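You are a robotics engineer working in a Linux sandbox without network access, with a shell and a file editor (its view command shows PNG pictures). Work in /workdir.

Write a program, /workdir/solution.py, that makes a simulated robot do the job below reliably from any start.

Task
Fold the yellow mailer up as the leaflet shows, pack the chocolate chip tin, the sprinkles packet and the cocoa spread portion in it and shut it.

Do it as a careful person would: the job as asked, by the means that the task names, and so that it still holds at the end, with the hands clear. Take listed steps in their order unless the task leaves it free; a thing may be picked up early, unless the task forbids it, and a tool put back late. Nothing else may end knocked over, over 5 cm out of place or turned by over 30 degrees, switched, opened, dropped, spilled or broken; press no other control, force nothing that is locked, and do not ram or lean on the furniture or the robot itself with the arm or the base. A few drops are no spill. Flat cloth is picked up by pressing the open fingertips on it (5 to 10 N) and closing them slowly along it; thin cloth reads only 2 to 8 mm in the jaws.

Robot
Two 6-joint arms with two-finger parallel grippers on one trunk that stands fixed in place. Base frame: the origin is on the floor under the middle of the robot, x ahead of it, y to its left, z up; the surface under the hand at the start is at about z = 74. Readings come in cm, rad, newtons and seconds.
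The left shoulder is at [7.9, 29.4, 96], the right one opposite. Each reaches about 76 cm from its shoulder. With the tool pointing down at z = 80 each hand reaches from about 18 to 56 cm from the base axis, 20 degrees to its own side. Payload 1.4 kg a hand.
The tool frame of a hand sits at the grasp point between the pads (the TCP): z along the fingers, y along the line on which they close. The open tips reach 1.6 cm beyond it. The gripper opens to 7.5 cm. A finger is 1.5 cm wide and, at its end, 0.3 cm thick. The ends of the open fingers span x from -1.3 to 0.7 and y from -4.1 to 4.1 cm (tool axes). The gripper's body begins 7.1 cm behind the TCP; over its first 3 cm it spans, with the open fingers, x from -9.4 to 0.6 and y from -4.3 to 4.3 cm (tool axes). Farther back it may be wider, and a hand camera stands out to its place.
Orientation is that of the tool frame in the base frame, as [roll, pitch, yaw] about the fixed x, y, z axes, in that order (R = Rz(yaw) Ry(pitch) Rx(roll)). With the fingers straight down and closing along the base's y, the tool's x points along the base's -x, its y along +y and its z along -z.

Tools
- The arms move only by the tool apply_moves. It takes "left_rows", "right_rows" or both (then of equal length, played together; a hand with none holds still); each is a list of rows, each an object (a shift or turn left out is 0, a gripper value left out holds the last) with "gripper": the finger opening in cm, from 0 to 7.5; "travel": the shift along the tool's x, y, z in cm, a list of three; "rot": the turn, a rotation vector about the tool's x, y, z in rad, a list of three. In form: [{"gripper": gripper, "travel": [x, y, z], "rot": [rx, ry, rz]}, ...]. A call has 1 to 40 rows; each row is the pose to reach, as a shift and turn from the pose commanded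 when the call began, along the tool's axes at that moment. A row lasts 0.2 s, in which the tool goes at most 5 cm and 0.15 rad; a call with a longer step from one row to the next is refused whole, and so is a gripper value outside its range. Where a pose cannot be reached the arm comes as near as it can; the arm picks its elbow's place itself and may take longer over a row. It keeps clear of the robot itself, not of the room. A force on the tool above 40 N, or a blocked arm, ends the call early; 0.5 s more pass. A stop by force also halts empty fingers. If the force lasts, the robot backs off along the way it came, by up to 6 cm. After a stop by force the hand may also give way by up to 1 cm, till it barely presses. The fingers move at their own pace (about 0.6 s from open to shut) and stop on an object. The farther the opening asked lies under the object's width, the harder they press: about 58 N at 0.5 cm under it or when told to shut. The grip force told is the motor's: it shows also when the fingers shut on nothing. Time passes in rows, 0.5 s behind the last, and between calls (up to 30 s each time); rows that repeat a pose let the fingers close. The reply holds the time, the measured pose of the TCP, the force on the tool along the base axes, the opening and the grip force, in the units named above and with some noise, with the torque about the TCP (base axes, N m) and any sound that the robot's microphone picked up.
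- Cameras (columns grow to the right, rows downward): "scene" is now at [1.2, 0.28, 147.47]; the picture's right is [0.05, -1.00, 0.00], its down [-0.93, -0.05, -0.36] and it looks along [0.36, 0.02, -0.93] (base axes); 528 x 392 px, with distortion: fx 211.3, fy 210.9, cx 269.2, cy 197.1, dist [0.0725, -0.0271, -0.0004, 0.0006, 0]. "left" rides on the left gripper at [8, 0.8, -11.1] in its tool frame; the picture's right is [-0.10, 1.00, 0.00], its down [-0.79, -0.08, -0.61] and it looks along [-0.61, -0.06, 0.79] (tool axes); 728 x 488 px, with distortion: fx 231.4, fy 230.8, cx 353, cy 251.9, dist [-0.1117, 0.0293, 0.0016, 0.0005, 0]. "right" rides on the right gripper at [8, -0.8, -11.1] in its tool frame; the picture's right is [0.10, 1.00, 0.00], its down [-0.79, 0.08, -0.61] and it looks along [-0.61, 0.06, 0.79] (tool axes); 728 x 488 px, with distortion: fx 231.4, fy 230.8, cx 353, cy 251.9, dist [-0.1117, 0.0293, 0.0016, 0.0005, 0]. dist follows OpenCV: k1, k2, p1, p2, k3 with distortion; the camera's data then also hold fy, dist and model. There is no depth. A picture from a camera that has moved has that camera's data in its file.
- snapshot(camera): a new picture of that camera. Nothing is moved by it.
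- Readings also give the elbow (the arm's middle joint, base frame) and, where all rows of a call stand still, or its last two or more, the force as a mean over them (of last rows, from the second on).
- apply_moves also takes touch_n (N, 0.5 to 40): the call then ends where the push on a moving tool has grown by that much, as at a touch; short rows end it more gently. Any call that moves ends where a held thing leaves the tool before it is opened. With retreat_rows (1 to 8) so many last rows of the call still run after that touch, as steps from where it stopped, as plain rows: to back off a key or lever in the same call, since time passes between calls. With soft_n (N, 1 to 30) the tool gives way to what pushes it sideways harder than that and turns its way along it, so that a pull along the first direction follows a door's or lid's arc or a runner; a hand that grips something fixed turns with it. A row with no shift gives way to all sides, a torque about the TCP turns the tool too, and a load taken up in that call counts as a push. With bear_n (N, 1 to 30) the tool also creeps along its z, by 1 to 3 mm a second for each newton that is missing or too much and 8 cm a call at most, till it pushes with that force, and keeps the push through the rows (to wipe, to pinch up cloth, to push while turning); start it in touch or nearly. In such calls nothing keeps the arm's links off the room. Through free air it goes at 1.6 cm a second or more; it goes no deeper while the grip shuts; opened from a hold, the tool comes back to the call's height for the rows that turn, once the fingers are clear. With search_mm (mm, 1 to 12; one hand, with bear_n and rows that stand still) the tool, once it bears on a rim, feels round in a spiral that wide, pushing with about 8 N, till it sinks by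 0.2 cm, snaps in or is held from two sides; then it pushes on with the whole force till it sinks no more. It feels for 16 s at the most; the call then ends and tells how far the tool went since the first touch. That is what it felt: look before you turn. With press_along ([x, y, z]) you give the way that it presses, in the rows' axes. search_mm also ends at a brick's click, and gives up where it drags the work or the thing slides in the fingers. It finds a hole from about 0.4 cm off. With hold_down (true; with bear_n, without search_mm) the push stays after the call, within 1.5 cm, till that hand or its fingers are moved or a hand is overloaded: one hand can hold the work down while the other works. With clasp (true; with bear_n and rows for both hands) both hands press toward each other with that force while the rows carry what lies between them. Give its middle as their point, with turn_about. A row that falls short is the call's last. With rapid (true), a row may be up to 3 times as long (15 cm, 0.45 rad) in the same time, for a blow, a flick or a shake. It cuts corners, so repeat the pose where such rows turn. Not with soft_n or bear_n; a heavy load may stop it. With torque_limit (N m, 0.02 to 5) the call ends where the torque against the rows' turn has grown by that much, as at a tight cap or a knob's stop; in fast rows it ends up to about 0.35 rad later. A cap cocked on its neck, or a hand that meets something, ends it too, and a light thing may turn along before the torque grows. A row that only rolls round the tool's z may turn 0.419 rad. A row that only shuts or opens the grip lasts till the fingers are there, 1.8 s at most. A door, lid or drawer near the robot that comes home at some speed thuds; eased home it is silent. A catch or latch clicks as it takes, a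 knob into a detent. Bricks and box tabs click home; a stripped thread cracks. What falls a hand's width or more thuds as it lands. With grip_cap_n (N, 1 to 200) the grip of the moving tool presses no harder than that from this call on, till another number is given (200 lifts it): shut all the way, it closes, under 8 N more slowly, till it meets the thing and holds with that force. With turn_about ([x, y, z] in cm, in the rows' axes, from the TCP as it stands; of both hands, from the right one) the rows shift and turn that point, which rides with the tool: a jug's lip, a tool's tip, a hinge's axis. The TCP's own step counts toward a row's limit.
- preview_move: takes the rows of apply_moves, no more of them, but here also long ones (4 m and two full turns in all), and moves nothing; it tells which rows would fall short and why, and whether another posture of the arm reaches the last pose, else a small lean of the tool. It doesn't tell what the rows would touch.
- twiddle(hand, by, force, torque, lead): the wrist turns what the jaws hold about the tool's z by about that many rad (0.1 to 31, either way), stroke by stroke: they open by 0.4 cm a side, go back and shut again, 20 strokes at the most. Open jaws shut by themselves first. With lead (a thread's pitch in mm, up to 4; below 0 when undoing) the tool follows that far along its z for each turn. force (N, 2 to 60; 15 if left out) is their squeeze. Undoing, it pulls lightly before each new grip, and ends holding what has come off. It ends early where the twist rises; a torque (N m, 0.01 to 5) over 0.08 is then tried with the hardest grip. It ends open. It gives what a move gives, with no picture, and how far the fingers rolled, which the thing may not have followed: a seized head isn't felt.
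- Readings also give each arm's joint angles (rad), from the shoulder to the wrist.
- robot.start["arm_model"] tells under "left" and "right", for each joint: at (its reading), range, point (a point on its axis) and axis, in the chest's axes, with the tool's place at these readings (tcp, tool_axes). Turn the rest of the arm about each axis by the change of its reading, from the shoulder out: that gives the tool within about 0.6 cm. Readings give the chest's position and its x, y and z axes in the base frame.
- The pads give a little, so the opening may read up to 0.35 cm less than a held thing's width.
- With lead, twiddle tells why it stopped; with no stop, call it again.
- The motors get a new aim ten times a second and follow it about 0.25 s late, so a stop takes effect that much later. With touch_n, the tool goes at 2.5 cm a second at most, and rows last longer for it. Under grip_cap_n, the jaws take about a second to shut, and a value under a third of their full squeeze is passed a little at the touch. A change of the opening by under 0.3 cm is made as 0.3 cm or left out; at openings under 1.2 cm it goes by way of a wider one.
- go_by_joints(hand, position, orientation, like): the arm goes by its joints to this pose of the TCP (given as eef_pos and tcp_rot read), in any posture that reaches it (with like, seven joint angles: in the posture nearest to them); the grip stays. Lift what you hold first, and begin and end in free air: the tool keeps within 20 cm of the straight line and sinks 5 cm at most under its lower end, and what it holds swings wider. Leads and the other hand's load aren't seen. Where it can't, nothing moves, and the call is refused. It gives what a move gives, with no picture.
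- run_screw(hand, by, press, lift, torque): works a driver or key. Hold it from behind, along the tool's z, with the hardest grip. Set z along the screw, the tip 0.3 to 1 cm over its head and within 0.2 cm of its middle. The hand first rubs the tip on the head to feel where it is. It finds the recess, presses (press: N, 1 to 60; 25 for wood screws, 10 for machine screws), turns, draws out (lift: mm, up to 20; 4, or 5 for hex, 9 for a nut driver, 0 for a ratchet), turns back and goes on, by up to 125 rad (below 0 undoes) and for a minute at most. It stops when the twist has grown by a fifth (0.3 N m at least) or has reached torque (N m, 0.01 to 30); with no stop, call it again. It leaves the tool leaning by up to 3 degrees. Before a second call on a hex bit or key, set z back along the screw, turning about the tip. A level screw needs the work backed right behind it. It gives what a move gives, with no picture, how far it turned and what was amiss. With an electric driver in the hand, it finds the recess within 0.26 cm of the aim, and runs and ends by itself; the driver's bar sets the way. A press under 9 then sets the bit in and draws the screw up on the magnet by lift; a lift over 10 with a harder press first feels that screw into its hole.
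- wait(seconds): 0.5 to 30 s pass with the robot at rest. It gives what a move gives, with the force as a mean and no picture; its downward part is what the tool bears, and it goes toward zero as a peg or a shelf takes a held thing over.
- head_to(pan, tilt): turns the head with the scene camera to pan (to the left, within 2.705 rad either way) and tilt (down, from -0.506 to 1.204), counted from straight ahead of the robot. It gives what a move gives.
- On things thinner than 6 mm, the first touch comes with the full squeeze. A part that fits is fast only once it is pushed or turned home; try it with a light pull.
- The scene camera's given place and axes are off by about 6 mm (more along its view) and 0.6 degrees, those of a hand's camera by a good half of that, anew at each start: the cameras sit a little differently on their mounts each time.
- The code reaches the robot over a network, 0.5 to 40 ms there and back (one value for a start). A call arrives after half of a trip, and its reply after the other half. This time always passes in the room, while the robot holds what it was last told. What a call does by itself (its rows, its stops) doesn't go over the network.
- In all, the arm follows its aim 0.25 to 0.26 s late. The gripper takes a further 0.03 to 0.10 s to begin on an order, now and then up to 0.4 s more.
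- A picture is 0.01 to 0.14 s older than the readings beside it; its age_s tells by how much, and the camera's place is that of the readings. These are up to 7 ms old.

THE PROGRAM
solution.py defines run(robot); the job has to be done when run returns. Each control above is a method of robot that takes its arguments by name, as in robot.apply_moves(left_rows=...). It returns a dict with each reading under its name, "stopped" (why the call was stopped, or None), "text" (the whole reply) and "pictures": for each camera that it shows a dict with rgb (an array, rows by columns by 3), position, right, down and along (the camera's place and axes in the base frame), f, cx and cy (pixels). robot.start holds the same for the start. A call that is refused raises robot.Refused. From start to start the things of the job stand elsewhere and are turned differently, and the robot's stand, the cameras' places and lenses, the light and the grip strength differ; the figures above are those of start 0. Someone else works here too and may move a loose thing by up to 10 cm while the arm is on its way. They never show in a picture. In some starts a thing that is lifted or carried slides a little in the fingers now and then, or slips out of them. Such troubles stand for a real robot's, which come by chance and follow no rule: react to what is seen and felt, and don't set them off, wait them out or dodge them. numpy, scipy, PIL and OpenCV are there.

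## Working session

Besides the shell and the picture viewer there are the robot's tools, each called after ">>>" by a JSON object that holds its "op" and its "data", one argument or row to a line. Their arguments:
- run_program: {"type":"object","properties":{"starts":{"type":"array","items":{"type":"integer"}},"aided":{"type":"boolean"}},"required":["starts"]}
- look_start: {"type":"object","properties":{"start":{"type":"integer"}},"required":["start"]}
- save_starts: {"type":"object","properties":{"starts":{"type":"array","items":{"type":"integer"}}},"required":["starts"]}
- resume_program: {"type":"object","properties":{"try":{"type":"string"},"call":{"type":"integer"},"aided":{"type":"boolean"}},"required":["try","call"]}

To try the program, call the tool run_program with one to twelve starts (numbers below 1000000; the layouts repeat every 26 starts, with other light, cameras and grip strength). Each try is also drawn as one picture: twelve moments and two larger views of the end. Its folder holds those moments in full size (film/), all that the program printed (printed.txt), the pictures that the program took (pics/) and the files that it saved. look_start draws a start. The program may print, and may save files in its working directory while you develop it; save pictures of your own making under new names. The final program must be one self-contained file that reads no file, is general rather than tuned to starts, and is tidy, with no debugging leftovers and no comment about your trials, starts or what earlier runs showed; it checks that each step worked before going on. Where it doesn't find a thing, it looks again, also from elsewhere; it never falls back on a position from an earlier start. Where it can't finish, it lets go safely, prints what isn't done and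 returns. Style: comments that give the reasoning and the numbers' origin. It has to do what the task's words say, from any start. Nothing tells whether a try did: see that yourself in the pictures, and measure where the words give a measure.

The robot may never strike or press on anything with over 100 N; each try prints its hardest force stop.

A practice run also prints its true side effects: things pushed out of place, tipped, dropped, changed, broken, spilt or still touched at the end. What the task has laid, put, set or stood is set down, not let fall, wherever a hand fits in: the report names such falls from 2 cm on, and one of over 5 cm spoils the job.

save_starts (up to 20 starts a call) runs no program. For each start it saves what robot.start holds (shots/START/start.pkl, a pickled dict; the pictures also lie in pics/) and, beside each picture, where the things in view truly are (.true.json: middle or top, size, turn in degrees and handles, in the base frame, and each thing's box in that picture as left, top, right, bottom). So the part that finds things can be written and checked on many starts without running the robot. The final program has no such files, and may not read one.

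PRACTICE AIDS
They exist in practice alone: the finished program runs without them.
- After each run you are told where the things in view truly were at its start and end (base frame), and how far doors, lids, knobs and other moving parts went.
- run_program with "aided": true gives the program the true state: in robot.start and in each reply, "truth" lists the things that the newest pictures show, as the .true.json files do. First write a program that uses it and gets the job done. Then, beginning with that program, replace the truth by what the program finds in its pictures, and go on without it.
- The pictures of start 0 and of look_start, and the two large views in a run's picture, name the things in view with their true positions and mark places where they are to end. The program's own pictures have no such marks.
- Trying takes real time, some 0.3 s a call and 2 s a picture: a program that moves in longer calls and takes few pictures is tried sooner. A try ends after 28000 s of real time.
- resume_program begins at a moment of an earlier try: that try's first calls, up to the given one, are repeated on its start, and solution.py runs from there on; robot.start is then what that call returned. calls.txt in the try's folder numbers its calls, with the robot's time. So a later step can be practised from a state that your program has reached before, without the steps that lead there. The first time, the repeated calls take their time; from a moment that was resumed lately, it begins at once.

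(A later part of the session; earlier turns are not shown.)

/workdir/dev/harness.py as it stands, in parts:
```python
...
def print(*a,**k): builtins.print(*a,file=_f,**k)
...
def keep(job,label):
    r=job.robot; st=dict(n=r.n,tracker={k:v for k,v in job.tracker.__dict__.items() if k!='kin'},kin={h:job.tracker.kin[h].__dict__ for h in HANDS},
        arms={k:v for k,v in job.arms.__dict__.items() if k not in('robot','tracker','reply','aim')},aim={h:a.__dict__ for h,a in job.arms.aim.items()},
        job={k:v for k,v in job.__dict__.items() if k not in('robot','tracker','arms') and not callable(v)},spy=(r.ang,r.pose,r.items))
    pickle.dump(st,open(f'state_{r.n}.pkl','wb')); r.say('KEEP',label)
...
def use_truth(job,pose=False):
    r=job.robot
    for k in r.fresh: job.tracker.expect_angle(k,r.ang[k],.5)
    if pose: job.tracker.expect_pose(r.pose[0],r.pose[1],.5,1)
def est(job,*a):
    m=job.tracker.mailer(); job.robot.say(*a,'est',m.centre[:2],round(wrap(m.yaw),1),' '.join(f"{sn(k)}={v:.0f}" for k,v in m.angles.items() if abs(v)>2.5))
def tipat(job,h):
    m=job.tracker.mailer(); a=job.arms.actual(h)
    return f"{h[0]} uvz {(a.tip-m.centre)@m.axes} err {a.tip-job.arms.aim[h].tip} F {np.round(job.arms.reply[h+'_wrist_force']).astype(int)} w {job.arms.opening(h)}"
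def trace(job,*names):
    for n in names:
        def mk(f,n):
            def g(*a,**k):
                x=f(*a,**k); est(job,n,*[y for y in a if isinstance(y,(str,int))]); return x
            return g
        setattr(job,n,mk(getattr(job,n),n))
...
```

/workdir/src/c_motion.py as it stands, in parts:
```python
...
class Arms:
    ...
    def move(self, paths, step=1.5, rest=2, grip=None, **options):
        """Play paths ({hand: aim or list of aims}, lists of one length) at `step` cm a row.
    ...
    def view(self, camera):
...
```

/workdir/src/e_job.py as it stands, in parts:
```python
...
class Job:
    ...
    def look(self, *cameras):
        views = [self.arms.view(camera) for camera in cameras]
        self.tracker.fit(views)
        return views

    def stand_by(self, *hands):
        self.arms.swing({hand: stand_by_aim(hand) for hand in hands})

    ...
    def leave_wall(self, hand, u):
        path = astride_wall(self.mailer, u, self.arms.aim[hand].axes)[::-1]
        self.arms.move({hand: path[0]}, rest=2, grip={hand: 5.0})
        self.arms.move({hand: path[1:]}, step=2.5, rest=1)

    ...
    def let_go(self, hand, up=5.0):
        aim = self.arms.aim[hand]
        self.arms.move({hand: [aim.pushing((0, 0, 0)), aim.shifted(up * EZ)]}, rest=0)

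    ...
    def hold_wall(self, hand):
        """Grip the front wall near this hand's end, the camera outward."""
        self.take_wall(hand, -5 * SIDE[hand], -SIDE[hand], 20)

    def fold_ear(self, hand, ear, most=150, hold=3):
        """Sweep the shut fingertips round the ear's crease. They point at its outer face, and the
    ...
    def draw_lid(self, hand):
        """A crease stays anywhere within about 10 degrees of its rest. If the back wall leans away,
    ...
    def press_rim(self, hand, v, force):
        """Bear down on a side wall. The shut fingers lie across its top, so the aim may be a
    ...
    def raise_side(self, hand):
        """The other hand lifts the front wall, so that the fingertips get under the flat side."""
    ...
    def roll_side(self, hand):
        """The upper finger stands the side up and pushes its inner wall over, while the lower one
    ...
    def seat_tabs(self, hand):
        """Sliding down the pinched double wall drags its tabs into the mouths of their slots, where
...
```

```bash
cd /workdir && cat src/c_motion.py
```

```text
# ---------------------------------------------------------------- moving
TIP = vec(0.1, 0, 1.6)      # the end of the shut fingers, in tool axes
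OPEN, SHUT = 7.5, 0.0
SIDE = {'left': 1, 'right': -1}
OTHER = {'left': 'right', 'right': 'left'}


def hand_balls(opening):
    """The hand as balls (x, y, z, radius) in tool axes, measured in the cameras' pictures."""
    finger = [(0.1, 0.15, 1.2, 0.5), (-0.3, 0.25, 0.3, 0.8), (-0.6, 0.4, -0.9, 1.1),
              (-0.7, 0.6, -2.5, 1.2), (-2.7, 0.6, -2.5, 1.1), (-0.7, 1, -4.5, 1.3),
              (-3.2, 1, -4.5, 1.3), (-5.6, 1, -4.7, 1.3)]
    half = max(2.7, opening / 2 + 0.9)
    return np.array([(x, side * (opening / 2 + y), z, r) for x, y, z, r in finger for side in (1, -1)]
                    + [(x, y, -7.5, 1.8) for x in (-0.9, -4.4, -7.8) for y in (-half, 0, half)]
                    + [(-4.4, 0, z, 3) for z in (-11, -14, -17)]
                    + [(2, 0, -12.3, 0.8), (5, 0, -12.3, 0.8), (9, 0, -12.3, 2.1)])


def tool_axes(camera, tilt=0.0, toward=0.0):
    """Fingers leaning `tilt` off straight down, pointing to the heading `toward`, with the camera
    as near as may be to the heading `camera`."""
    z = sind(tilt) * heading(toward) - cosd(tilt) * EZ
    x = unit(heading(camera) - z * (heading(camera) @ z))
    return np.array([x, np.cross(z, x), z]).T


class Aim:
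    """A true pose of the tool, given by where one of its points is, and its push on the world."""

    def __init__(self, place, axes, point=TIP, force=(0, 0, 0)):
        self.p, self.axes, self.force = place - axes @ point, axes, np.array(force, float)

    @property
    def tip(self):
        return self.p + self.axes @ TIP

    def shifted(self, by, force=(0, 0, 0)):
        return Aim(self.tip + by, self.axes, force=force)

    def pushing(self, force):
        return self.shifted(0, force)

    def toward(self, other, t):
        return Aim(self.tip + t * (other.tip - self.tip),
                   self.axes @ rotv(t * logr(self.axes.T @ other.axes)),
                   force=self.force + t * (other.force - self.force))


def stand_by_aim(hand):
    """Up and aside, out of the head camera's view of the work."""
    return Aim(vec(33, 38 * SIDE[hand], 95), tool_axes(180))


class Arms:
    """Moves the hands to true poses. The joints are springs with friction, so each command lies
    beyond its aim by the friction's lag and by the stretch that gives the wanted push."""
    STIFFNESS = vec(80, 80, 80, 10, 10, 10)     # N m per rad, from pressing on the table
    LAG = np.radians([0.3, 0.85, 0.6, 0.5, 0.5, 0.42])      # of a joint behind its last motion

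    def __init__(self, robot, tracker):
        self.robot, self.tracker, self.reply = robot, tracker, robot.start
        self.command, self.aim, self.way, self.bias, self.goal = {}, {}, {}, {}, {}
        self.clicks = 0
        for hand in HANDS:
            self.way[hand] = np.zeros(6)
            self.start_afresh(hand)

    def joints(self, hand):
        return np.array(self.reply[hand + '_joint angles'])[Kinematics.JOINTS]

    def opening(self, hand):
        return self.reply[hand + '_width']

    def actual(self, hand):
        force = self.aim[hand].force if hand in self.aim else np.zeros(3)
        p, rot, _ = self.tracker.tool(hand, self.joints(hand), force)
        return Aim(p, rot, np.zeros(3))

    def start_afresh(self, hand):
        """After a call that ended early, the command is about where the arm is."""
        self.goal[hand], self.bias[hand] = self.joints(hand), np.zeros(6)
        self.command[hand] = self.tracker.kin[hand].pose(self.goal[hand] + self.LAG * self.way[hand])
        self.aim[hand] = self.actual(hand)

    def room(self, hand, aims):
        """The least room to the joints' limits over these aims, in rad."""
        return min(self.tracker.joints_for(hand, aim.p, aim.axes)[1] for aim in aims)

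    def balls(self, hand, q, opening):
        """The hand, the wrist's two motors and the forearm as balls in the base frame."""
        kin, balls = self.tracker.kin[hand], hand_balls(opening)
        p, rot, _ = self.tracker.tool(hand, q)
        _, _, points, axes = kin.chain(q)
        wrist = p + rot @ kin.wrist_in_tool
        back = axes[4] * np.sign((points[3] - wrist) @ axes[4])
        arm = [wrist + 3 * back, wrist + 6.5 * back] + [
            points[3] + t * (points[2] - points[3]) for t in np.arange(0, 0.8, 0.15)]
        return np.r_[p + balls[:, :3] @ rot.T, arm], np.r_[balls[:, 3], [3.3] * len(arm)]

    def clearance(self, hand, q, opening, mailer, other=None):
        """The gap to the mailer, the other arm, the things on the table (none is over 2.5 cm high)
        and the plate that the arms stand on (it reaches to x = 16.3 and z = 86)."""
        points, radii = self.balls(hand, q, opening)
        other = OTHER[hand], self.goal[OTHER[hand]] if other is None else other
        theirs, their_radii = self.balls(*other, self.opening(other[0]))
        gaps = (mailer.distance(points), points[:, 2] - TABLE - 1,
                np.hypot(np.maximum(points[:, 0] - 16.3, 0), np.maximum(points[:, 2] - 86, 0)),
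                (np.linalg.norm(points[:, None] - theirs, axis=-1) - their_radii).min(1))
        return (np.min(gaps, 0) - radii).min()

    def command_for(self, hand, aim):
        kin = self.tracker.kin[hand]
        q, room = self.tracker.joints_for(hand, aim.p, aim.axes, aim.force)
        if room < -0.02:
            raise Failed(f'the {hand} hand cannot reach {aim.tip.round()}')
        self.way[hand] = np.clip(self.way[hand] + (q - self.goal[hand]) / np.radians(0.3), -1, 1)
        self.goal[hand] = q
        _, rot, jac = kin.jacobian(q)
        torque = (jac[:3].T @ aim.force + jac[3:].T @ np.cross(rot @ TIP, aim.force)) / 100
        q = q + torque / self.STIFFNESS + self.LAG * self.way[hand] + self.bias[hand]
        return kin.pose(np.clip(q, kin.limits[:, 0] + 0.01, kin.limits[:, 1] - 0.01))

    def move(self, paths, step=1.5, rest=2, grip=None, **options):
        """Play paths ({hand: aim or list of aims}, lists of one length) at `step` cm a row.
        `grip` gives a hand's opening: one for the whole path, or one for each aim."""
        paths = {hand: path if isinstance(path, list) else [path] for hand, path in paths.items()}
        rows, counts = {hand: [] for hand in paths}, []
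        for aims in zip(*paths.values()):
            count = max(max(np.linalg.norm(aim.tip - self.aim[hand].tip) / step,
                            np.linalg.norm(logr(self.aim[hand].axes.T @ aim.axes)) / 0.11,
                            np.linalg.norm(aim.force - self.aim[hand].force) / 4, 1)
                        for hand, aim in zip(paths, aims))
            count = math.ceil(count - 1e-6)
            counts.append(count)
            for hand, aim in zip(paths, aims):
                rows[hand] += [self.command_for(hand, self.aim[hand].toward(aim, (i + 1) / count))
                               for i in range(count)]
                self.aim[hand] = aim
        for hand in rows:
            rows[hand] += rows[hand][-1:] * rest
        jaws = {hand: np.interp(np.arange(len(rows[hand])) + 1, np.cumsum(counts),
                                np.broadcast_to(opening, len(counts)))
                for hand, opening in (grip or {}).items()}
        self.play(rows, jaws, options)

    def play(self, rows, jaws, options):
        """Send commanded poses, split so that no row and no call is too long."""
        fine, source, last = {hand: [] for hand in rows}, [], dict(self.command)
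        for index, poses in enumerate(zip(*rows.values())):
            steps = {hand: (p - last[hand][0], logr(last[hand][1].T @ rot))
                     for hand, (p, rot) in zip(rows, poses)}
            count = max(int(max(np.linalg.norm(d) / 4.8, np.linalg.norm(w) / 0.145)) + 1
                        for d, w in steps.values())
            source += [index] * count
            for hand, (d, w) in steps.items():
                p, rot = last[hand]
                fine[hand] += [(p + d * t, rot @ rotv(w * t)) for t in np.arange(1, count + 1) / count]
                last[hand] = fine[hand][-1]
        total, done = len(next(iter(fine.values()))), 0
        while done < total:
            # A call's turn is a rotation vector, which must stay short of half a turn.
            count = min(40, total - done)
            while any(np.linalg.norm(logr(self.command[hand][1].T @ rot)) > 2.5
                      for hand in fine for _, rot in fine[hand][done:done + count]):
                count -= 1
            call = {}
            for hand in fine:
                p0, rot0 = self.command[hand]
                call[hand + '_rows'] = [
                    {'travel': ((p - p0) @ rot0).tolist(), 'rot': logr(rot0.T @ rot).tolist(),
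                     **({'gripper': float(jaws[hand][index])} if hand in jaws else {})}
                    for (p, rot), index in zip(fine[hand][done:done + count], source[done:])]
                self.command[hand] = fine[hand][done + count - 1]
            self.reply, done = self.robot.apply_moves(**call, **options), done + count
            text = self.reply['text']
            self.clicks += text.count('click')
            if self.reply['stopped'] or 'out of reach' in text or 'would meet' in text:
                for hand in fine:
                    self.start_afresh(hand)
                raise Failed(self.reply['stopped'] or 'an arm fell short of its path')

    def settle(self, hand, within=0.15):
        """Nudge the joints until the fingertips are this near their aim (in free air)."""
        aim = self.aim[hand]
        for _ in range(4):
            if np.linalg.norm(self.actual(hand).tip - aim.tip) < within:
                break
            self.goal[hand] = self.tracker.joints_for(hand, aim.p, aim.axes, aim.force)[0]
            error = self.goal[hand] - self.joints(hand)
            off = abs(error) > np.radians([0.08, 0.08, 0.08, 0.25, 0.25, 0.5])
            onward = off & (error * self.way[hand] > 0.9 * abs(error))
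            self.bias[hand] = np.clip(self.bias[hand] + 0.7 * error * onward, -0.02, 0.02)
            self.way[hand] = np.where(off, np.sign(error), self.way[hand])
            self.move({hand: aim}, rest=1)

    def route(self, hand, aim, opening, mailer):
        """Joint angles on the way to an aim: straight if that is clear, else over or around."""
        def joints(pose):
            q, room = self.tracker.joints_for(hand, pose.p, pose.axes)
            return q if room > -0.02 else None

        start, end = self.goal[hand], joints(aim)
        if end is None:
            raise Failed(f'the {hand} hand cannot reach {aim.tip.round()}')
        here, aside = self.aim[hand], stand_by_aim(hand)
        middle = Aim(*self.tracker.tool(hand, (start + end) / 2)[:2], np.zeros(3))
        detours = [[]]
        for by in (5, 10, 15):
            for way in (EZ, vec(0, 0.8 * SIDE[hand], 0.6), vec(-0.7, 0, 0.7)):
                out, back = here.shifted(by * way), aim.shifted(by * way)
                detours += [[middle.shifted(by * way)], [out, back], [out, aside, back]]
        enough = min([2.5] + [self.clearance(hand, q, opening, mailer) - 0.3 for q in (start, end)])
        best = (-np.inf, None)
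        for detour in detours:
            knots = [start] + [q for q in map(joints, detour) if q is not None] + [end]
            path = [a + (b - a) * t for a, b in zip(knots, knots[1:]) for t in np.linspace(
                0, 1, math.ceil((abs(b - a) / vec(6, 8, 8, 10, 9, 9)).max() * 88) + 2)[1:]]
            gap = min(self.clearance(hand, q, opening, mailer) for q in path)
            if gap > best[0]:
                best = (gap, path)
            if gap >= enough:
                break
        return best[1]

    def swing(self, targets, grip=None):
        """Go to far aims along lines of the joints, which no joint limit can block."""
        mailer, grip = self.tracker.mailer(), grip or {}
        paths = {hand: self.route(hand, aim, max(self.opening(hand), grip.get(hand, 0)), mailer)
                 for hand, aim in targets.items()}
        count = max(map(len, paths.values()))
        for hand, path in paths.items():
            self.bias[hand] *= 0.5
            paths[hand] = ([Aim(*self.tracker.tool(hand, q)[:2], np.zeros(3)) for q in path[:-1]]
                           + [targets[hand]] * (count - len(path) + 1))
        self.move(paths, step=4.5, grip=grip)

    def set_grip(self, hand, opening, **options):
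        self.move({hand: self.aim[hand]}, rest=3, grip={hand: opening}, **options)

    def view(self, camera):
        picture = self.robot.snapshot(camera=camera)['pictures'][camera]
        if camera == 'scene':
            view = View(camera, picture)
        else:
            view = View(camera, picture, (self.joints(camera), self.aim[camera].force))
            self.tracker.new_posture(camera, self.joints(camera))
        self.tracker.place(view)
        return view
```

```bash
cd /workdir && cat src/e_job.py
```

```text
# ---------------------------------------------------------------- the job
BALANCE = vec(0, 5, 0)      # about the flat blank's centre of mass
SURFACE = CARD / 2
ROLL_AT = -2.4              # where along a side wall the fingers work, clear of the lid


def pad(side, opening, up=0.0):
    """A point on one finger's pad, this far up from its tip, in tool axes."""
    return vec(0.1, side * opening / 2, 1.6 - up)


def astride_wall(mailer, u, axes):
    """Poses over the front wall as it stands by itself, and down it, a finger on each side."""
    return [Aim(mailer.on('front', vec(u, v, 0)), axes) for v in (-14, -12, -8.3)]


class Job:
    def __init__(self, robot):
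        self.robot, self.tracker = robot, Tracker(robot.start)
        self.arms = Arms(robot, self.tracker)
        self.edge = None

    @property
    def mailer(self):
        return self.tracker.mailer()

    def look(self, *cameras):
        views = [self.arms.view(camera) for camera in cameras]
        self.tracker.fit(views)
        return views

    def stand_by(self, *hands):
        self.arms.swing({hand: stand_by_aim(hand) for hand in hands})

    def find_blank(self):
        self.stand_by(*HANDS)
        view = self.arms.view('scene')
        match, centre, yaw = search_flat_blank(view)
        self.tracker.expect_pose(centre, yaw, 1.5, 3)
        self.tracker.fit([view])
        return view

    def calibrate(self):
        self.find_blank()
        for hand, side in SIDE.items():
            for aim in (Aim(vec(40, 12 * side, 88), tool_axes(180)),
                        Aim(vec(44, 8 * side, 81), tool_axes(90 * side, 35, -45 * side))):
                self.arms.swing({hand: aim}, grip={hand: OPEN})
                view = self.arms.view(hand)
                self.tracker.find_fingertips(view, self.arms.opening(hand))
                self.tracker.fit([view])
            self.stand_by(hand)
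        self.edge = find_table_edge(self.look('scene')[0])[0]

    # ------------------------------------------------------------ sliding the blank
    def plan_slide(self, mailer, centre, yaw):
        """Two fingertip tracks that slide the blank as far toward a pose as the arms allow."""
        spots = np.array([(u, v, 0) for u in range(-20, 21, 2) for v in range(-10, 27, 2)], float)
        spots = spots[np.any([(spots @ panel.normals.T <= panel.offsets - 1.2).all(1)
                              for panel in PANELS.values()], 0)] + SURFACE * EZ
        swing, begin = wrap(yaw - mailer.yaw), mailer.at(*BALANCE)
        shift = mailer.moved(centre, yaw).at(*BALANCE) - begin
        axes = {hand: tool_axes(180, 35, -45 * SIDE[hand]) for hand in HANDS}
        for share in (1, 0.7, 0.5, 0.35, 0.25, 0.15):
            if abs(swing) * share > 70:
                continue
            tracks = np.stack([begin + t * shift + (spots - BALANCE) @ turn(EZ, mailer.yaw + t * swing).T
                               for t in np.linspace(0, share, 9)], 1)
            # The leaning hand's camera stands 14 cm nearer the robot than its fingertips.
            on_table = tracks[..., 0].min(1) > max(self.edge + 2.5, 33)
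            usable = {hand: np.array([ok and self.arms.room(hand, [Aim(p, axes[hand]) for p in track[::4]]) > 0.15
                                      for ok, track in zip(on_table, tracks)]) for hand in HANDS}
            # A wide pair has the leverage to turn the card against the table's friction.
            apart = tracks[:, None] - tracks[None]
            lever = np.minimum(np.linalg.norm(apart[:, :, 0], axis=-1), 26)
            room = np.minimum(apart[..., 1].min(2), 22)
            off = np.linalg.norm((spots[:, None] + spots[None]) / 2 - BALANCE, axis=-1)
            score = np.where(np.outer(usable['left'], usable['right']) & (lever > 18) & (room > 14),
                             lever + room - 0.2 * off, 0)
            if score.any():
                pair = np.unravel_index(score.argmax(), score.shape)
                return {hand: (tracks[i], axes[hand]) for hand, i in zip(HANDS, pair)}
        raise Failed('the blank is out of reach')

    def slide(self, centre, yaw):
        """Press two shut fingertips on the card and move them with it: they grip it better than
        the table does. Each leads by half its push, to overcome the table's friction."""
        plan, press = self.plan_slide(self.mailer, centre, yaw), 6.0
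        self.arms.swing({hand: Aim(track[0] + 4 * EZ, axes) for hand, (track, axes) in plan.items()},
                        grip=dict.fromkeys(HANDS, SHUT))
        paths = {}
        for hand, (track, axes) in plan.items():
            way = unit(np.gradient(track, axis=0))
            lead, track = 0.5 * way, np.r_[track[:1], track[1:] + 0.5 * way[1:]]
            paths[hand] = ([Aim(track[0] + 0.5 * EZ, axes), Aim(track[0], axes, force=-press * EZ)]
                           + [Aim(p, axes, force=press * (d - EZ)) for p, d in zip(track[1:], lead[1:])]
                           + [Aim(track[-1], axes, force=-press * EZ), Aim(track[-1], axes),
                              Aim(track[-1] + 3 * EZ, axes)])
        self.arms.move(paths, rest=0)

    def bring_blank(self, centre, yaw, within=(1.0, 3.0), twist=5):
        """Slide the flat blank to a pose, turning it near the table's edge, away from the leaflet."""
        for _ in range(10):
            mailer = self.mailer
            swing = wrap(yaw - mailer.yaw)
            if (abs(mailer.centre[:2] - centre[:2]) < within).all() and abs(swing) < twist:
                return
            hub = vec(max(self.edge + 12, 41), centre[1], 0)
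            if abs(swing) > 25:
                far = np.linalg.norm((mailer.at(*BALANCE) - hub)[:2]) > 8
                step = mailer.yaw + (0 if far else swing - 10 * np.sign(swing))
                self.slide(hub - turn(EZ, step) @ BALANCE, step)
            else:
                self.slide(centre, yaw)
            self.find_blank()
        raise Failed('the blank would not slide into place')

    # ------------------------------------------------------------ carrying
    def wall_grip(self, hand, mailer, u, flip, slant=0):
        """The pose that holds the standing front wall from above. Where an upright hand cannot
        reach, it leans and bends the wall with it. None if it cannot reach at all."""
        for lean in (0, 5, -5, 10, -10, 15, -15, 20, -20):
            bent = mailer.bent({'front': 90 + lean})
            along, down, _ = bent.frames['front'][1].T
            aim = Aim(bent.on('front', vec(u, -8.3, 0)),
                      np.array([flip * along, np.cross(down, flip * along), down]).T @ turn(EY, -slant))
            if self.arms.room(hand, [aim] + astride_wall(mailer, u, aim.axes)) > 0.1:
                return aim
        return None

    def take_wall(self, hand, u, flip, slant=0):
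        grip = self.wall_grip(hand, self.mailer, u, flip, slant)
        self.arms.swing({hand: astride_wall(self.mailer, u, grip.axes)[0]}, grip={hand: 5.0})
        self.look(hand)
        grip = self.wall_grip(hand, self.mailer, u, flip, slant) or grip
        self.arms.move({hand: astride_wall(self.mailer, u, grip.axes)[1:]}, rest=1)
        self.arms.move({hand: grip}, rest=3, grip={hand: SHUT})

    def leave_wall(self, hand, u):
        path = astride_wall(self.mailer, u, self.arms.aim[hand].axes)[::-1]
        self.arms.move({hand: path[0]}, rest=2, grip={hand: 5.0})
        self.arms.move({hand: path[1:]}, step=2.5, rest=1)

    def carry(self, centre, yaw, sense):
        """Take the blank by its front wall to a pose, turning in this sense, with as many new
        grips as the wrist needs."""
        hand = 'left'
        for _ in range(5):
            mailer = self.mailer
            swing = (sense * (yaw - mailer.yaw) + 40) % 360 - 40
            swing *= sense
            begin = mailer.at(*BALANCE)
            shift = mailer.moved(centre, yaw).at(*BALANCE) - begin
            if abs(swing) < 3 and np.linalg.norm(mailer.centre[:2] - centre[:2]) < 0.7:
                return
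            poses = [mailer.moved(begin + t * shift - turn(EZ, mailer.yaw + t * swing) @ BALANCE,
                                  mailer.yaw + t * swing) for t in np.linspace(0, 1, 19)]
            options = []
            for u in (0, -5, 5):
                for flip in (1, -1):
                    path = [self.wall_grip(hand, pose, u, flip) for pose in poses] + [None]
                    options.append((path.index(None), u, flip))
            count, u, flip = max(options, key=lambda option: option[0])
            if count < 2:
                raise Failed('the front wall is out of reach')
            self.take_wall(hand, u, flip)
            path = [self.wall_grip(hand, pose, u, flip) for pose in poses[:count]]
            path = [aim for aim in path if aim]
            self.arms.move({hand: [aim.shifted(0.6 * EZ) for aim in path] + path[-1:]}, rest=1)
            self.arms.settle(hand)
            self.tracker.expect_pose(poses[count - 1].centre, poses[count - 1].yaw, 0.7, 2)
            self.leave_wall(hand, u)
            self.look(hand, 'scene')
        raise Failed('the blank could not be carried into place')

    # ------------------------------------------------------------ folding
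    def hold_down(self, hand, u, v, press=12.0):
        """Pin the card with one fingertip, the hand leaning out of the other one's way. The jaws
        stay a little open, because shut tips catch the card between them."""
        axes = tool_axes(180, 42, -90 * SIDE[hand])
        aim = Aim(self.mailer.at(u, v, SURFACE), axes, pad(-np.sign(axes[2, 1]), 0.7))
        self.arms.swing({hand: aim.shifted(4 * EZ)}, grip={hand: 0.7})
        self.arms.move({hand: [aim.shifted(0.5 * EZ), aim.pushing(-press * EZ)]}, step=1)

    def let_go(self, hand, up=5.0):
        aim = self.arms.aim[hand]
        self.arms.move({hand: [aim.pushing((0, 0, 0)), aim.shifted(up * EZ)]}, rest=0)

    def fork(self, point, ahead, tilt, up=0.0, force=(0, 0, 0)):
        """The open right hand, pointing `ahead`, with its near finger's pad at a point."""
        axes = tool_axes(ahead - 90, tilt, ahead)
        return Aim(point, axes, pad(-np.sign(axes[:, 1] @ heading(ahead)), OPEN, up), force)

    def fork_under(self, edge, ahead):
        """Bring the near fingertip down just outside an edge that overhangs the table. The hand
        leans 20 degrees, which is all that the robot's plate allows at the nearest table."""
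        back = -0.5 * heading(ahead)
        self.arms.swing({'right': self.fork(edge(self.mailer) + 7 * EZ, ahead, 20, 1.2)},
                        grip={'right': OPEN})
        self.look('right')
        point = edge(self.mailer) + back
        self.arms.move({'right': [self.fork(point + z * EZ, ahead, 20, 1.2) for z in (2, 0)]}, step=1)
        self.arms.settle('right')
        self.look('right')

    def fold_front(self):
        """Card springs back by almost half, so the wall is bent to 141 degrees, where its ears
        meet the side walls, and held there for 10 s; it then rests nearly upright."""
        u, ahead = 5, self.mailer.yaw + 90
        self.hold_down('left', -2.5, 2.2, 15)
        self.fork_under(lambda mailer: mailer.on('front', vec(u, -11.5, 0)), ahead)
        mailer = self.mailer

        def at(angle, radius, tilt, up):
            bent = mailer.bent({'front': angle})
            # A fresh crease takes 2 N; pressing toward the crease keeps the edge on the pad.
            force = vec(0, 2.5 * (angle < 60), np.interp(angle, [0, 20, 60], [0, 2, 1]))
            return self.fork(bent.on('front', vec(u, -5.6 - radius, 0)), ahead, tilt, up,
                             bent.frames['front'][1] @ force)

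        self.arms.move({'right': [at(angle, 5.5, 20, 1.2) for angle in (0, 8, 16, 28, 40, 55)]
                        + [at(70, 4.8, 25, 0.3)] + [at(a, 4.6, 30, 0) for a in (90, 110, 130, 145, 156)]},
                       step=1)
        self.robot.wait(seconds=10)
        back = [at(angle, 4.6, 30, 0).pushing((0, 0, 0)) for angle in (115, 90, 68)]
        self.arms.move({'right': back + [back[-1].shifted(7 * EZ)]}, rest=0)
        self.let_go('left', 9)
        self.tracker.expect_angle('front', 83, 8)
        self.tracker.loosen(0.3, 1)

    def fold_back(self):
        """The lid and the back wall are lifted as one by the flap's end. The near fingertip slides
        down to the wall once the lid leans away far enough to pass under the far finger."""
        u, ahead = 2, self.mailer.yaw - 90
        self.hold_down('left', 18.5, 1.5, 13)
        self.fork_under(lambda mailer: mailer.on('flap', vec(u, 28.08, 0)), ahead)
        mailer = self.mailer

        def at(angle, v, tilt, up=0.0):
            # The lid's and the flap's creases bend a little, but do not break.
            bent = mailer.bent({'back': angle, 'flap': min(0.2 * angle, 4) * (v > 24),
                                'lid': min(0.7 * angle, 13) * np.clip((v - 11.6) / 10, 0, 1)})
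            panel = 'flap' if v > 22.57 else 'lid' if v > 11.6 else 'back'
            return self.fork(bent.on(panel, vec(u, v, 0)), ahead, tilt, up)

        self.arms.move({'right': [at(a, 27.4, 20 + a / 3, 1.2) for a in (0, 2, 4, 8, 12, 18, 24, 32, 40, 50, 60)]
                        + [at(75, 26, 48), at(90, 25.5, 56), at(105, 25, 62), at(118, 24.5, 65),
                           at(125, 20, 65), at(132, 14, 60), at(138, 10.5, 52), at(147, 10.5, 48), at(159, 10.5, 45)]},
                       step=1.2)
        self.robot.wait(seconds=10)
        back = at(120, 10.5, 45)
        self.arms.move({'right': [back, back.shifted(4 * EZ - 14 * heading(ahead))]}, step=2, rest=0)
        self.let_go('left', 9)
        self.tracker.expect_angle('back', 84, 8)
        self.tracker.expect_angle('lid', 1, 3)
        self.tracker.loosen(0.3, 1)

    def hold_wall(self, hand):
        """Grip the front wall near this hand's end, the camera outward."""
        self.take_wall(hand, -5 * SIDE[hand], -SIDE[hand], 20)

    def fold_ear(self, hand, ear, most=150, hold=3):
        """Sweep the shut fingertips round the ear's crease. They point at its outer face, and the
        hand stays out from under the lid's wing."""
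        s, mailer = -SIDE[hand], self.mailer
        name, front = (ear, s), ear == 'front ear'

        def at(angle, u=13.0, off=0.0):
            camera, tilt, toward, gap = (np.interp(angle, [0, 60, 150], values) for values in (
                ([180] * 3, [40, 40, 32], [45, 75, 80], [0.4, 0.4, 0.5]) if front else
                ([125, 112, 108], [45, 50, 50], [85, 75, 60], [1.0, 0.5, 0.3])))
            place = mailer.bent({name: angle}).on(name, vec(s * u, -8.8 if front else 8.8, -gap - off))
            ahead = mailer.yaw + 90
            return Aim(place, tool_axes(ahead + s * camera, tilt, ahead + s * toward))

        now = mailer.angles[name]
        self.arms.swing({hand: at(now, 18, 1)}, grip={hand: SHUT})
        self.arms.move({hand: [at(now, 13, 1)] + [at(a) for a in np.linspace(now, most, 12)]}, step=1)
        self.robot.wait(seconds=hold)
        self.arms.move({hand: [at(a) for a in (130, 110, 90, 70)] + [at(70, 13, 5)]}, rest=0)
        self.tracker.expect_angle(name, 82, 10)

    def draw_lid(self, hand):
        """A crease stays anywhere within about 10 degrees of its rest. If the back wall leans away,
        its ears stand too high for the rim, so the far finger draws the lid upright by a wing.
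        Returns the way out."""
        s, mailer = -SIDE[hand], self.mailer
        ahead = mailer.yaw + 90
        axes = tool_axes(ahead + 100 * s, 55, ahead + 70 * s)
        far = pad(np.sign(axes[:, 1] @ heading(ahead)), OPEN)

        def at(angle, u, point=TIP):
            return Aim(mailer.bent({'back': angle}).on(('wing', s), vec(s * u, 18.5, 0)), axes, point)

        self.arms.swing({hand: at(72, 17.5)}, grip={hand: OPEN})
        self.arms.move({hand: [at(72, 12), at(72, 11.5, far), at(91, 11.5, far)]})
        self.tracker.expect_angle('back', 87, 3)
        return [at(85, 12), at(85, 17.5)]

    def press_rim(self, hand, v, force):
        """Bear down on a side wall. The shut fingers lie across its top, so the aim may be a
        centimetre off."""
        s, mailer = -SIDE[hand], self.mailer
        ahead = mailer.yaw + 90
        aim = Aim(mailer.at(s * 9.15, v, 6.15), tool_axes(ahead - 115 * s, 55, ahead + 65 * s),
                  vec(0.6, 0, 1.1))
        self.arms.swing({hand: aim.shifted(3 * EZ)}, grip={hand: SHUT})
        self.arms.move({hand: [aim.shifted(0.4 * EZ), aim.pushing(-force * EZ)]}, step=1)

    def side_axes(self, hand, tilt):
        """The fingers close across a side wall, lean away from the lid, and point inward by `tilt`."""
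        ahead = self.mailer.yaw + 90
        return tool_axes(ahead + 180, tilt, ahead - 90 * SIDE[hand]) @ turn(EY, -25)

    def raise_side(self, hand):
        """The other hand lifts the front wall, so that the fingertips get under the flat side."""
        s, mailer, holder = -SIDE[hand], self.mailer, OTHER[hand]
        axes, hold = self.side_axes(hand, 50), self.arms.aim[holder]

        def at(u, z):
            return Aim(mailer.at(s * u, ROLL_AT, z), axes)

        self.arms.swing({hand: at(24, 3)}, grip={hand: SHUT})
        self.arms.move({holder: hold.shifted(4 * EZ + 0.5 * heading(mailer.yaw + 90))}, step=1)
        self.arms.move({hand: [at(23, 0.7), at(20.3, 0.7), at(20.3, 2)]}, step=1, rest=0)
        self.arms.move({holder: hold, hand: at(20, 2.2)}, step=1, rest=0)

    def roll_side(self, hand):
        """The upper finger stands the side up and pushes its inner wall over, while the lower one
        comes to lie against the outer wall; then both close on the fold."""
        s, mailer = -SIDE[hand], self.mailer
        axes = self.side_axes(hand, 50)
        upper = np.sign(axes[2, 1])

        def bent(outer, roll):
            return mailer.bent({('outer', s): outer, ('rim', s): 0.4 * roll, ('inner', s): 0.6 * roll})

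        path = []
        for outer, roll in [(a, 0) for a in range(20, 91, 10)] + [(90, a) for a in range(15, 76, 15)]:
            opening = np.interp(outer, [50, 90], [0, 6.2])
            gap = np.interp(outer + roll, [0, 40, 60, 105], [1.5, 0.5, 0.3, 0.15])
            path.append((Aim(bent(outer, roll).on(('inner', s), vec(s * 20.2, ROLL_AT, -gap)), axes,
                             pad(upper, opening)), opening))
        for roll in (90, 105, 120, 135, 150, 160):
            shape, up = bent(90, roll), np.interp(roll, [120, 160], [0, 1])
            inner = shape.on(('inner', s), vec(s * (20.2 - up), ROLL_AT, -SURFACE))
            outer = shape.on(('outer', s), vec(s * (11.5 + up), ROLL_AT, -SURFACE))
            opening = np.linalg.norm(inner - outer)
            tilt = np.degrees(np.arcsin((inner - outer)[2] / opening))
            path.append((Aim((inner + outer) / 2, self.side_axes(hand, tilt)), opening))
        aims, openings = zip(*path)
        self.arms.move({hand: list(aims)}, step=1, grip={hand: openings})
        for name, angle in (('outer', 90), ('rim', 75), ('inner', 100)):
            self.tracker.expect_angle((name, s), angle, 2)

    def seat_tabs(self, hand):
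        """Sliding down the pinched double wall drags its tabs into the mouths of their slots, where
        they stay. Tilted, the inner fingertip presses lower than the outer pad, which keeps the
        pinch from squeezing the rim flat."""
        aim = Aim(self.mailer.at(-SIDE[hand] * 9.35, ROLL_AT, 3.4), self.side_axes(hand, -6))
        self.arms.move({hand: aim}, rest=6, grip={hand: SHUT}, grip_cap_n=14)
        self.arms.move({hand: aim.pushing(-30 * EZ)}, rest=4)
        self.arms.move({hand: self.arms.actual(hand).pushing(-2 * EZ)}, rest=1)
        self.arms.move({hand: self.arms.aim[hand]}, rest=3, grip={hand: 3.0}, grip_cap_n=200)
```

```bash
cd /workdir && cat dev/harness.py dev/build.sh dev/o.sh dev/mont.py; echo ------; cat dev/x7.py; echo -----; cat dev/x9.py; echo ----; cat dev/x12.py; echo ----; cat dev/sim.py
```

```text
# ---- dev harness
import pickle,base64,builtins,traceback,time
np.set_printoptions(precision=2,suppress=True,linewidth=200)
_f=open('out.txt','w',buffering=1)
def print(*a,**k): builtins.print(*a,file=_f,**k)
SH={'right front ear':('front ear',1),'left front ear':('front ear',-1),'right back ear':('back ear',1),'left back ear':('back ear',-1),'front wall':'front','back wall':'back','right outer wall':('outer',1),'left outer wall':('outer',-1),'right wall top':('rim',1),'left wall top':('rim',-1),'right inner wall':('inner',1),'left inner wall':('inner',-1),'lid':'lid','tuck flap':'flap','right lid wing':('wing',1),'left lid wing':('wing',-1)}
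def sn(k): return k if isinstance(k,str) else {'front ear':'fe','back ear':'be','outer':'o','rim':'t','inner':'i','wing':'w'}[k[0]]+'-+'[k[1]>0]
WATCH=True
class Spy:
    def __init__(s,robot): s._r=robot; s.start=robot.start; s.n=0; s.log=[]; s.Refused=robot.Refused; s.ang={}; s.fresh=set(); s.pose=None; s.items={}; s.note(robot.start); s.job=None; s.last=robot.start
    def note(s,r):
        if r.get('truth'): s.fresh=set()
        for t in r.get('truth') or []:
            if t['name']=='yellow mailer': s.pose=(t['centre'],t['yaw'],t['tilt'])
            elif t['name'][14:] in SH and 'now' in t: s.ang[SH[t['name'][14:]]]=t['now']; s.fresh.add(SH[t['name'][14:]])
            elif 'centre' in t: s.items[t['name']]=t
    def __getattr__(s,name):
        def call(**k):
            old=s.pose; r=getattr(s._r,name)(**k); s.n+=1; s.note(r)
            if WATCH and old and (np.hypot(*(np.array(old[0])-s.pose[0])[:2])>.45 or abs(old[1]-s.pose[1])>2):
                fr=[f.name for f in traceback.extract_stack()[:-1] if f.name not in('g','play','run','trial','<module>')][-3:]; print('   moved',s.n,fr,s.pose)
            extra=[l for l in r.get('text','').split('\n') if l and not l.startswith(('t:','left_','right_','left j','right j','chest','head'))]
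            if name in('apply_moves','go_by_joints') and (extra or r['stopped']): print('   !',s.n,r['stopped'],extra)
            if name=='apply_moves' and s.job:
                A=s.job.arms; A.reply=r; B=[body(s.job.tracker.kin[h],h,A.actual(h).p,A.actual(h).axes,A.opening(h)) for h in HANDS]; g=gap(*B)
                if g[0]<1.5: print('   hands close',s.n,float(g[0]),*g[1:])
            if name=='snapshot' and s.job:
                T=s.job.tracker; c=k['camera']; A=s.job.arms
                s.log.append(dict(n=s.n,camera=c,joints=None if c=='scene' else (A.joints(c),A.aim[c].force),x=T.x.copy(),cov=T.cov.copy(),ang=dict(s.ang),fresh=set(s.fresh),pose=s.pose,items=dict(s.items),hands={h:(A.actual(h).p,A.actual(h).axes,A.opening(h)) for h in HANDS}))
            if 't' in r: s.last=r
            return r
        return call
    def say(s,*a):
        print(f"#{s.n} t{s.last['t']:.0f}",*a,'|',s.pose,' '.join(f"{sn(k)}={v:.0f}"+('' if k in s.fresh else '?') for k,v in s.ang.items() if abs(v)>1.5))
def keep(job,label):
    r=job.robot; st=dict(n=r.n,tracker={k:v for k,v in job.tracker.__dict__.items() if k!='kin'},kin={h:job.tracker.kin[h].__dict__ for h in HANDS},
        arms={k:v for k,v in job.arms.__dict__.items() if k not in('robot','tracker','reply','aim')},aim={h:a.__dict__ for h,a in job.arms.aim.items()},
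        job={k:v for k,v in job.__dict__.items() if k not in('robot','tracker','arms') and not callable(v)},spy=(r.ang,r.pose,r.items))
    pickle.dump(st,open(f'state_{r.n}.pkl','wb')); r.say('KEEP',label)
def begin(robot):
    r=Spy(robot)
    if not RESUME: job=Job(r); r.job=job; return job
    st=pickle.loads(base64.b64decode(RESUME)); r.n=st['n']; r.ang,r.pose,r.items=st['spy']; r.note(robot.start)
    def mk(c,d): o=c.__new__(c); o.__dict__.update(d); return o
    T=mk(Tracker,st['tracker']); T.kin={h:mk(Kinematics,d) for h,d in st['kin'].items()}
    A=mk(Arms,st['arms']); A.robot,A.tracker,A.reply=r,T,robot.start; A.aim={h:mk(Aim,d) for h,d in st['aim'].items()}
    job=mk(Job,st['job']); job.robot,job.tracker,job.arms=r,T,A; r.job=job; return job
def use_truth(job,pose=False):
    r=job.robot
    for k in r.fresh: job.tracker.expect_angle(k,r.ang[k],.5)
    if pose: job.tracker.expect_pose(r.pose[0],r.pose[1],.5,1)
def est(job,*a):
    m=job.tracker.mailer(); job.robot.say(*a,'est',m.centre[:2],round(wrap(m.yaw),1),' '.join(f"{sn(k)}={v:.0f}" for k,v in m.angles.items() if abs(v)>2.5))
def tipat(job,h):
    m=job.tracker.mailer(); a=job.arms.actual(h)
    return f"{h[0]} uvz {(a.tip-m.centre)@m.axes} err {a.tip-job.arms.aim[h].tip} F {np.round(job.arms.reply[h+'_wrist_force']).astype(int)} w {job.arms.opening(h)}"
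def trace(job,*names):
    for n in names:
        def mk(f,n):
            def g(*a,**k):
                x=f(*a,**k); est(job,n,*[y for y in a if isinstance(y,(str,int))]); return x
            return g
        setattr(job,n,mk(getattr(job,n),n))
def run(robot):
    job=begin(robot)
    try: trial(job)
    except Exception: print('\n'.join(l for l in traceback.format_exc().split('\n')[-14:] if '~~' not in l and '^^' not in l))
    job.robot.say('end'); pickle.dump(job.robot.log,open('log.pkl','wb'))
#!/bin/sh
# dev/build.sh dev/xN.py [RUNPREFIX CALL]
cd /workdir; cat src/*.py dev/body.py dev/harness.py $1 > solution.py
if [ -n "$2" ]; then echo "RESUME='$(base64 -w0 runs/$2*/state_$3.pkl)'" >> solution.py; else echo "RESUME=None" >> solution.py; fi
python3 -c "import ast;ast.parse(open('solution.py').read())"
#!/bin/sh
cd /workdir; for d in $(ls -d runs/* | tail -${1:-1}); do echo "== $d"; cat $d/out.txt; done
import sys,glob
from PIL import Image
def mont(files,out='v/a.png',cols=2,scale=1.0,rot=True):
    ims=[]
    for f in files:
        im=Image.open(f).convert('RGB')
        if rot and ('left' in f or 'right' in f): im=im.rotate(180)
        if 'scene' in f: im=im.crop((120,60,420,261)).resize((728,488),Image.LANCZOS)
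        ims.append(im.resize((int(728*scale),int(488*scale)),Image.LANCZOS))
    w,h=ims[0].size
    W=Image.new('RGB',(w*cols,h*((len(ims)+cols-1)//cols)))
    for i,im in enumerate(ims): W.paste(im,((i%cols)*w,(i//cols)*h))
    W.save(out)
if __name__=='__main__':
    run=sorted(glob.glob(f'runs/{sys.argv[1]}*'))[0] if sys.argv[1]!='-' else sorted(glob.glob('runs/*'))[-1]
    cols=int(sys.argv[2]); sc=float(sys.argv[3])
    al=[f for f in sorted(glob.glob(run+'/pics/*.png')) if '/000_' not in f]
    fs=[al[int(i)] for i in sys.argv[4:]] if len(sys.argv)>4 else al
    print([f.split('/')[-1] for f in fs]); mont(fs,cols=cols,scale=sc)
------
def trial(job):
    global WATCH; WATCH=False
    A,T,r=job.arms,job.tracker,job.robot
    trace(job,'carry','fold_front','fold_back','bring_blank')
    def wait(**k):
        x=r.__getattr__('wait')(**k); A.view('right'); A.view('scene'); r.say('held',tipat(job,'right')); return x
    r.wait=wait
    job.calibrate(); job.bring_blank(vec(job.edge+9.3,0,0),-90); keep(job,'flat')
    job.fold_front(); job.stand_by('right'); job.look('left','scene')
    job.carry(vec(51,4,0),90,-1); keep(job,'O2')
    job.fold_back(); job.stand_by('right'); job.look('left','scene'); keep(job,'back')
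    job.carry(vec(max(42,job.edge+5),0,0),-90,1); job.stand_by('left'); job.look('scene'); keep(job,'O1')
-----
def trial(job):
    A,T,r=job.arms,job.tracker,job.robot
    trace(job,'fold_ear','hold_wall','leave_wall')
    w0=r.wait
    def wait(**k):
        x=r.__getattr__('wait')(**k); A.view(H[0]); r.say('held',tipat(job,H[0])); return x
    r.wait=wait
    use_truth(job)
    for hand in ('right','left'):
        H=[hand]; o=OTHER[hand]
        job.hold_wall(o); keep(job,'hold')
        job.fold_ear(hand,'front ear'); job.look(hand); est(job)
        job.fold_ear(hand,'back ear'); job.look(hand); est(job)
        job.stand_by(hand); job.leave_wall(o,-6.5*SIDE[o]); job.stand_by(o); job.look('scene'); est(job)
    keep(job,'ears')
----
def trial(job):
    hand='left'; V=-1.0
    A,T,r=job.arms,job.tracker,job.robot; o=OTHER[hand]; s=-SIDE[hand]
    def show(*a): print(r.n,*a,tipat(job,hand),r.ang['rim',s],r.ang['inner',s],round(r.ang['rim',s]+r.ang['inner',s],1),'front',r.ang['front'],r.ang['outer',s],r.pose)
    A.set_grip(hand,3.5); A.view(hand); show('open')
    a=A.actual(hand); A.move({hand:[a,Aim(a.tip+8*EZ-2*EX,a.axes)]}); show('up')
    r.wait(seconds=10); show('10s')
    T.expect_pose(r.pose[0],r.pose[1],.1,1); m=job.mailer; ahead=m.yaw+90
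    R=tool_axes(ahead+110,40,ahead-50)
    def at(z,f=0): return Aim(m.at(s*9.3,V,z),R,vec(.6,0,1.0),force=(0,0,-f))
    A.move({hand:at(9)},grip={hand:0}); A.view(hand); A.move({hand:at(6.6)},step=.5); show('over')
    for f in(2,4,7,10,15,20):
        A.move({hand:at(6.1,f)},rest=3,step=.3); show(f)
    A.view(hand)
    A.move({hand:[at(6.1),at(9)]}); show('off'); A.view(hand)
----
# offline Job with no robot, for checking reach and clearance
import pickle,glob,json
for f in sorted(glob.glob('src/*.py')): exec(open(f).read())
np.set_printoptions(precision=2,suppress=True,linewidth=200)
class R0:
    start=pickle.load(open('shots/14/start.pkl','rb'))
job=Job(R0); A,T=job.arms,job.tracker
for h in HANDS: a=stand_by_aim(h); A.goal[h]=T.joints_for(h,a.p,a.axes)[0]; A.aim[h]=a
def box(x,y,yaw,**k):
    ang=dict.fromkeys(HINGES,0.)
    for n,v in k.items():
        n={'fe':'front ear','be':'back ear'}.get(n,n)
        for hh in HINGES:
            if hh==n or hh[0]==n: ang[hh]=v
    return Mailer(vec(x,y,74.075),turn(EZ,yaw),ang)
def gaps(h,aim,w,m,skip=()):
    q,room=T.joints_for(h,aim.p,aim.axes); P,r=A.balls(h,q,w); out={}
    for name,panel in PANELS.items():
        if name in skip: continue
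        o,R=m.frames[name]; l=(P-o)@R; d=np.hypot(np.maximum((l@panel.normals.T-panel.offsets).max(1),0),l[:,2])-r
        if d.min()<1.2: out[name if isinstance(name,str) else name[0]+'-+'[name[1]>0]]=(round(float(d.min()),1),int(d.argmin()))
    t=(P[:,2]-r-74).min(); pl=(np.hypot(np.maximum(P[:,0]-16.3,0),np.maximum(P[:,2]-86,0))-r).min()
    return f"room {room:.2f} table {t:.1f}"+(f" plate {pl:.1f}" if pl<3 else '')+f" {out}"
def between(al,wl,ar,wr):
    (P,r),(Q,s)=[A.balls(h,T.joints_for(h,a.p,a.axes)[0],w) for h,a,w in(('left',al,wl),('right',ar,wr))]
    d=np.linalg.norm(P[:,None]-Q,axis=-1)-r[:,None]-s; return round(d.min(),1),np.unravel_index(d.argmin(),d.shape)
def standoff(m,name,pt,R,w,sign=-1):
    """aim with tip at pt of the panel, moved off along the normal till the fingers just touch"""
    o,F=m.frames[name]; P=PANELS[name]; B=hand_balls(w)[:16]; n=F[:,2]*sign
    aim=Aim(m.on(name,pt),R); l=(aim.p+B[:,:3]@R.T-o)@F
    be=np.maximum((l@P.normals.T-P.offsets).max(1),0); ok=be<B[:,3]
    off=(np.sqrt(np.maximum(B[:,3]**2-be**2,0))-sign*l[:,2])[ok].max()
    return aim.shifted(off*n),off
def clear(h,aim,w,m,own=(),oth=None):
    q,room=T.joints_for(h,aim.p,aim.axes); P,r=A.balls(h,q,w); best=(9,'')
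    for name,panel in PANELS.items():
        o,R=m.frames[name]; l=(P-o)@R; d=np.hypot(np.maximum((l@panel.normals.T-panel.offsets).max(1),0),l[:,2])-r
        if name in own: d=d[16:]
        if d.min()<best[0]: best=(round(float(d.min()),1),name)
    t=(P[:,2]-r-74)[2:].min()
    if t<best[0]: best=(round(t,1),'table')
    if oth is not None:
        d=(np.linalg.norm(P[:,None]-oth[0],axis=-1)-r[:,None]-oth[1]).min()-1
        if d<best[0]: best=(round(d,1),'arm')
    return room,best
```

```bash
cd /workdir && cat > dev/x14.py <<'E'
def trial(job):
    A,T,r=job.arms,job.tracker,job.robot
    A.clicks=0
    trace(job,'fold_ear','hold_wall','leave_wall','raise_side','roll_side','seat_tabs','draw_lid','press_rim')
    use_truth(job)
    job.hold_wall('left')
    for ear in('front ear','back ear'): job.fold_ear('right',ear); job.look('right')
    job.stand_by('right'); job.leave_wall('left',-5); job.stand_by('left'); job.look('scene'); est(job)
    job.hold_wall('right')
    for ear in('front ear','back ear'): job.fold_ear('left',ear); job.look('left')
    keep(job,'ears')
    job.raise_side('left'); job.roll_side('left'); A.view('left'); keep(job,'rolled')
    job.leave_wall('right',5); out=job.draw_lid('right'); A.view('left'); A.view('right'); keep(job,'drawn')
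    job.seat_tabs('left'); A.view('left'); keep(job,'seated')
    job.let_go('left',7); job.look('left'); est(job)
    job.press_rim('left',0,27); print('clicks',A.clicks,tipat(job,'left')); A.view('left'); job.let_go('left'); job.look('left')
    A.move({'right':out}); job.stand_by('right'); job.look('scene'); keep(job,'left side')
E
sh dev/build.sh dev/x14.py 040_start6 106
```

```text
(no output)
```

>>> {"op": "resume_program", "data": {
  "try": "runs/040_start6",
  "call": 106,
  "aided": true
}}

```text
start 6: the program ran to its end; ended at 394 s after 61 calls; force stops 0; side effects: none; picture: runs/049_start6/film.png
truly, at the start (base frame, cm): yellow mailer middle [46.2, 19.1, 74.1], turned -93.0 degrees; chocolate chip tin middle [41.1, -17.7, 75.1], turned -37.0 degrees; yellow mailer inside top [46.6, 19.1, 74.2], turned -93.0 degrees; sprinkles packet middle [53.4, -8.6, 75.0], turned 103.0 degrees; cocoa spread portion middle [54.7, 49.7, 74.9], turned 1.0 degrees; yellow mailer right front ear middle [37.1, 7.8, 74.1], turned to -0.0 degrees (shut 90.0, open 0.0); yellow mailer left front ear middle [38.5, 31.4, 74.1], turned to -0.0 degrees (shut 90.0, open 0.0); yellow mailer right inner wall middle [45.1, 0.1, 74.1], turned to 0.0 degrees (shut 90.0, open 0.0); yellow mailer right wall top middle [45.3, 3.3, 74.1], turned to 0.0 degrees (shut 90.0, open 0.0); yellow mailer front wall middle [37.7, 19.6, 74.1], turned to 0.0 degrees (shut 90.0, open 0.0); yellow mailer right outer wall middle [45.5, 6.5, 74.1], turned to -0.0 degrees (shut 90.0, open 0.0); yellow mailer left outer wall middle [47.0, 31.7, 74.1], turned to -0.0 degrees (shut 90.0, open 0.0); yellow mailer left wall top middle [47.1, 34.9, 74.1], turned to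 0.0 degrees (shut 90.0, open 0.0); yellow mailer left inner wall middle [47.3, 38.1, 74.1], turned to 0.0 degrees (shut 90.0, open 0.0); yellow mailer left back ear middle [55.3, 30.4, 74.1], turned to 0.0 degrees (shut 90.0, open 0.0); yellow mailer right back ear middle [54.0, 6.8, 74.1], turned to 0.0 degrees (shut 90.0, open 0.0)
truly, at the end (base frame, cm): yellow mailer middle [37.5, -5.5, 75.0], turned -86.0 degrees; chocolate chip tin middle [37.9, -25.3, 75.1], turned -66.0 degrees; yellow mailer inside top [37.9, -5.5, 75.1], turned -86.0 degrees; sprinkles packet middle [42.7, -26.7, 75.0], turned -172.0 degrees; yellow mailer left lid wing middle [43.4, 7.0, 85.4], turned to 0.2 degrees (shut 90.0, open 0.0); yellow mailer left inner wall middle [36.5, 7.7, 80.4], turned to 64.1 degrees (shut 90.0, open 0.0); yellow mailer left wall top middle [36.4, 9.1, 77.7], turned to 22.3 degrees (shut 90.0, open 0.0); yellow mailer left back ear middle [40.6, 5.1, 77.3], turned to 73.4 degrees (shut 90.0, open 0.0); yellow mailer left outer wall middle [36.6, 6.5, 75.8], turned to 39.6 degrees (shut 90.0, open 0.0); yellow mailer lid middle [44.3, -4.0, 86.3], turned to 11.1 degrees (shut 90.0, open 0.0); yellow mailer left front ear middle [33.2, 4.2, 77.2], turned to 80.8 degrees (shut 90.0, open 0.0); yellow mailer tuck flap middle [44.3, -3.2, 94.4], turned to 1.1 degrees (shut 90.0, open 0.0); yellow mailer back wall middle [43.7, -4.8, 77.9], turned to 78.3 degrees (shut 90.0, open 0.0); yellow mailer front wall middle [31.6, -5.7, 77.9], turned to 83.2 degrees (shut 90.0, open 0.0); yellow mailer right inner wall middle [39.0, -24.4, 76.4], turned to 0.9 degrees (shut 90.0, open 0.0); yellow mailer right lid wing middle [45.0, -14.9, 87.4], turned to 3.5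 degrees (shut 90.0, open 0.0)
truly, parts that move: yellow mailer right front ear turns from 90 (shut) to 0 (open) degrees: -0 at the start, -4.8 to 144.5 on the way, 82 at the end; yellow mailer left front ear turns from 90 (shut) to 0 (open) degrees: -0 at the start, -4.8 to 142.6 on the way, 80.8 at the end; yellow mailer right inner wall turns from 90 (shut) to 0 (open) degrees: 0 at the start, 0 to 0.9 on the way, 0.9 at the end; yellow mailer right wall top turns from 90 (shut) to 0 (open) degrees: 0 at the start, -0.2 to 1.2 on the way, 1.2 at the end; yellow mailer front wall turns from 90 (shut) to 0 (open) degrees: 0 at the start, 0 to 140.1 on the way, 83.2 at the end; yellow mailer right outer wall turns from 90 (shut) to 0 (open) degrees: -0 at the start, -2.1 to 1.4 on the way, -2.1 at the end; yellow mailer left outer wall turns from 90 (shut) to 0 (open) degrees: -0 at the start, -0.1 to 91.2 on the way, 39.6 at the end; yellow mailer left wall top turns from 90 (shut) to 0 (open) degrees: 0 at the start, 0 to 26 on the way, 22.3 at the end
```

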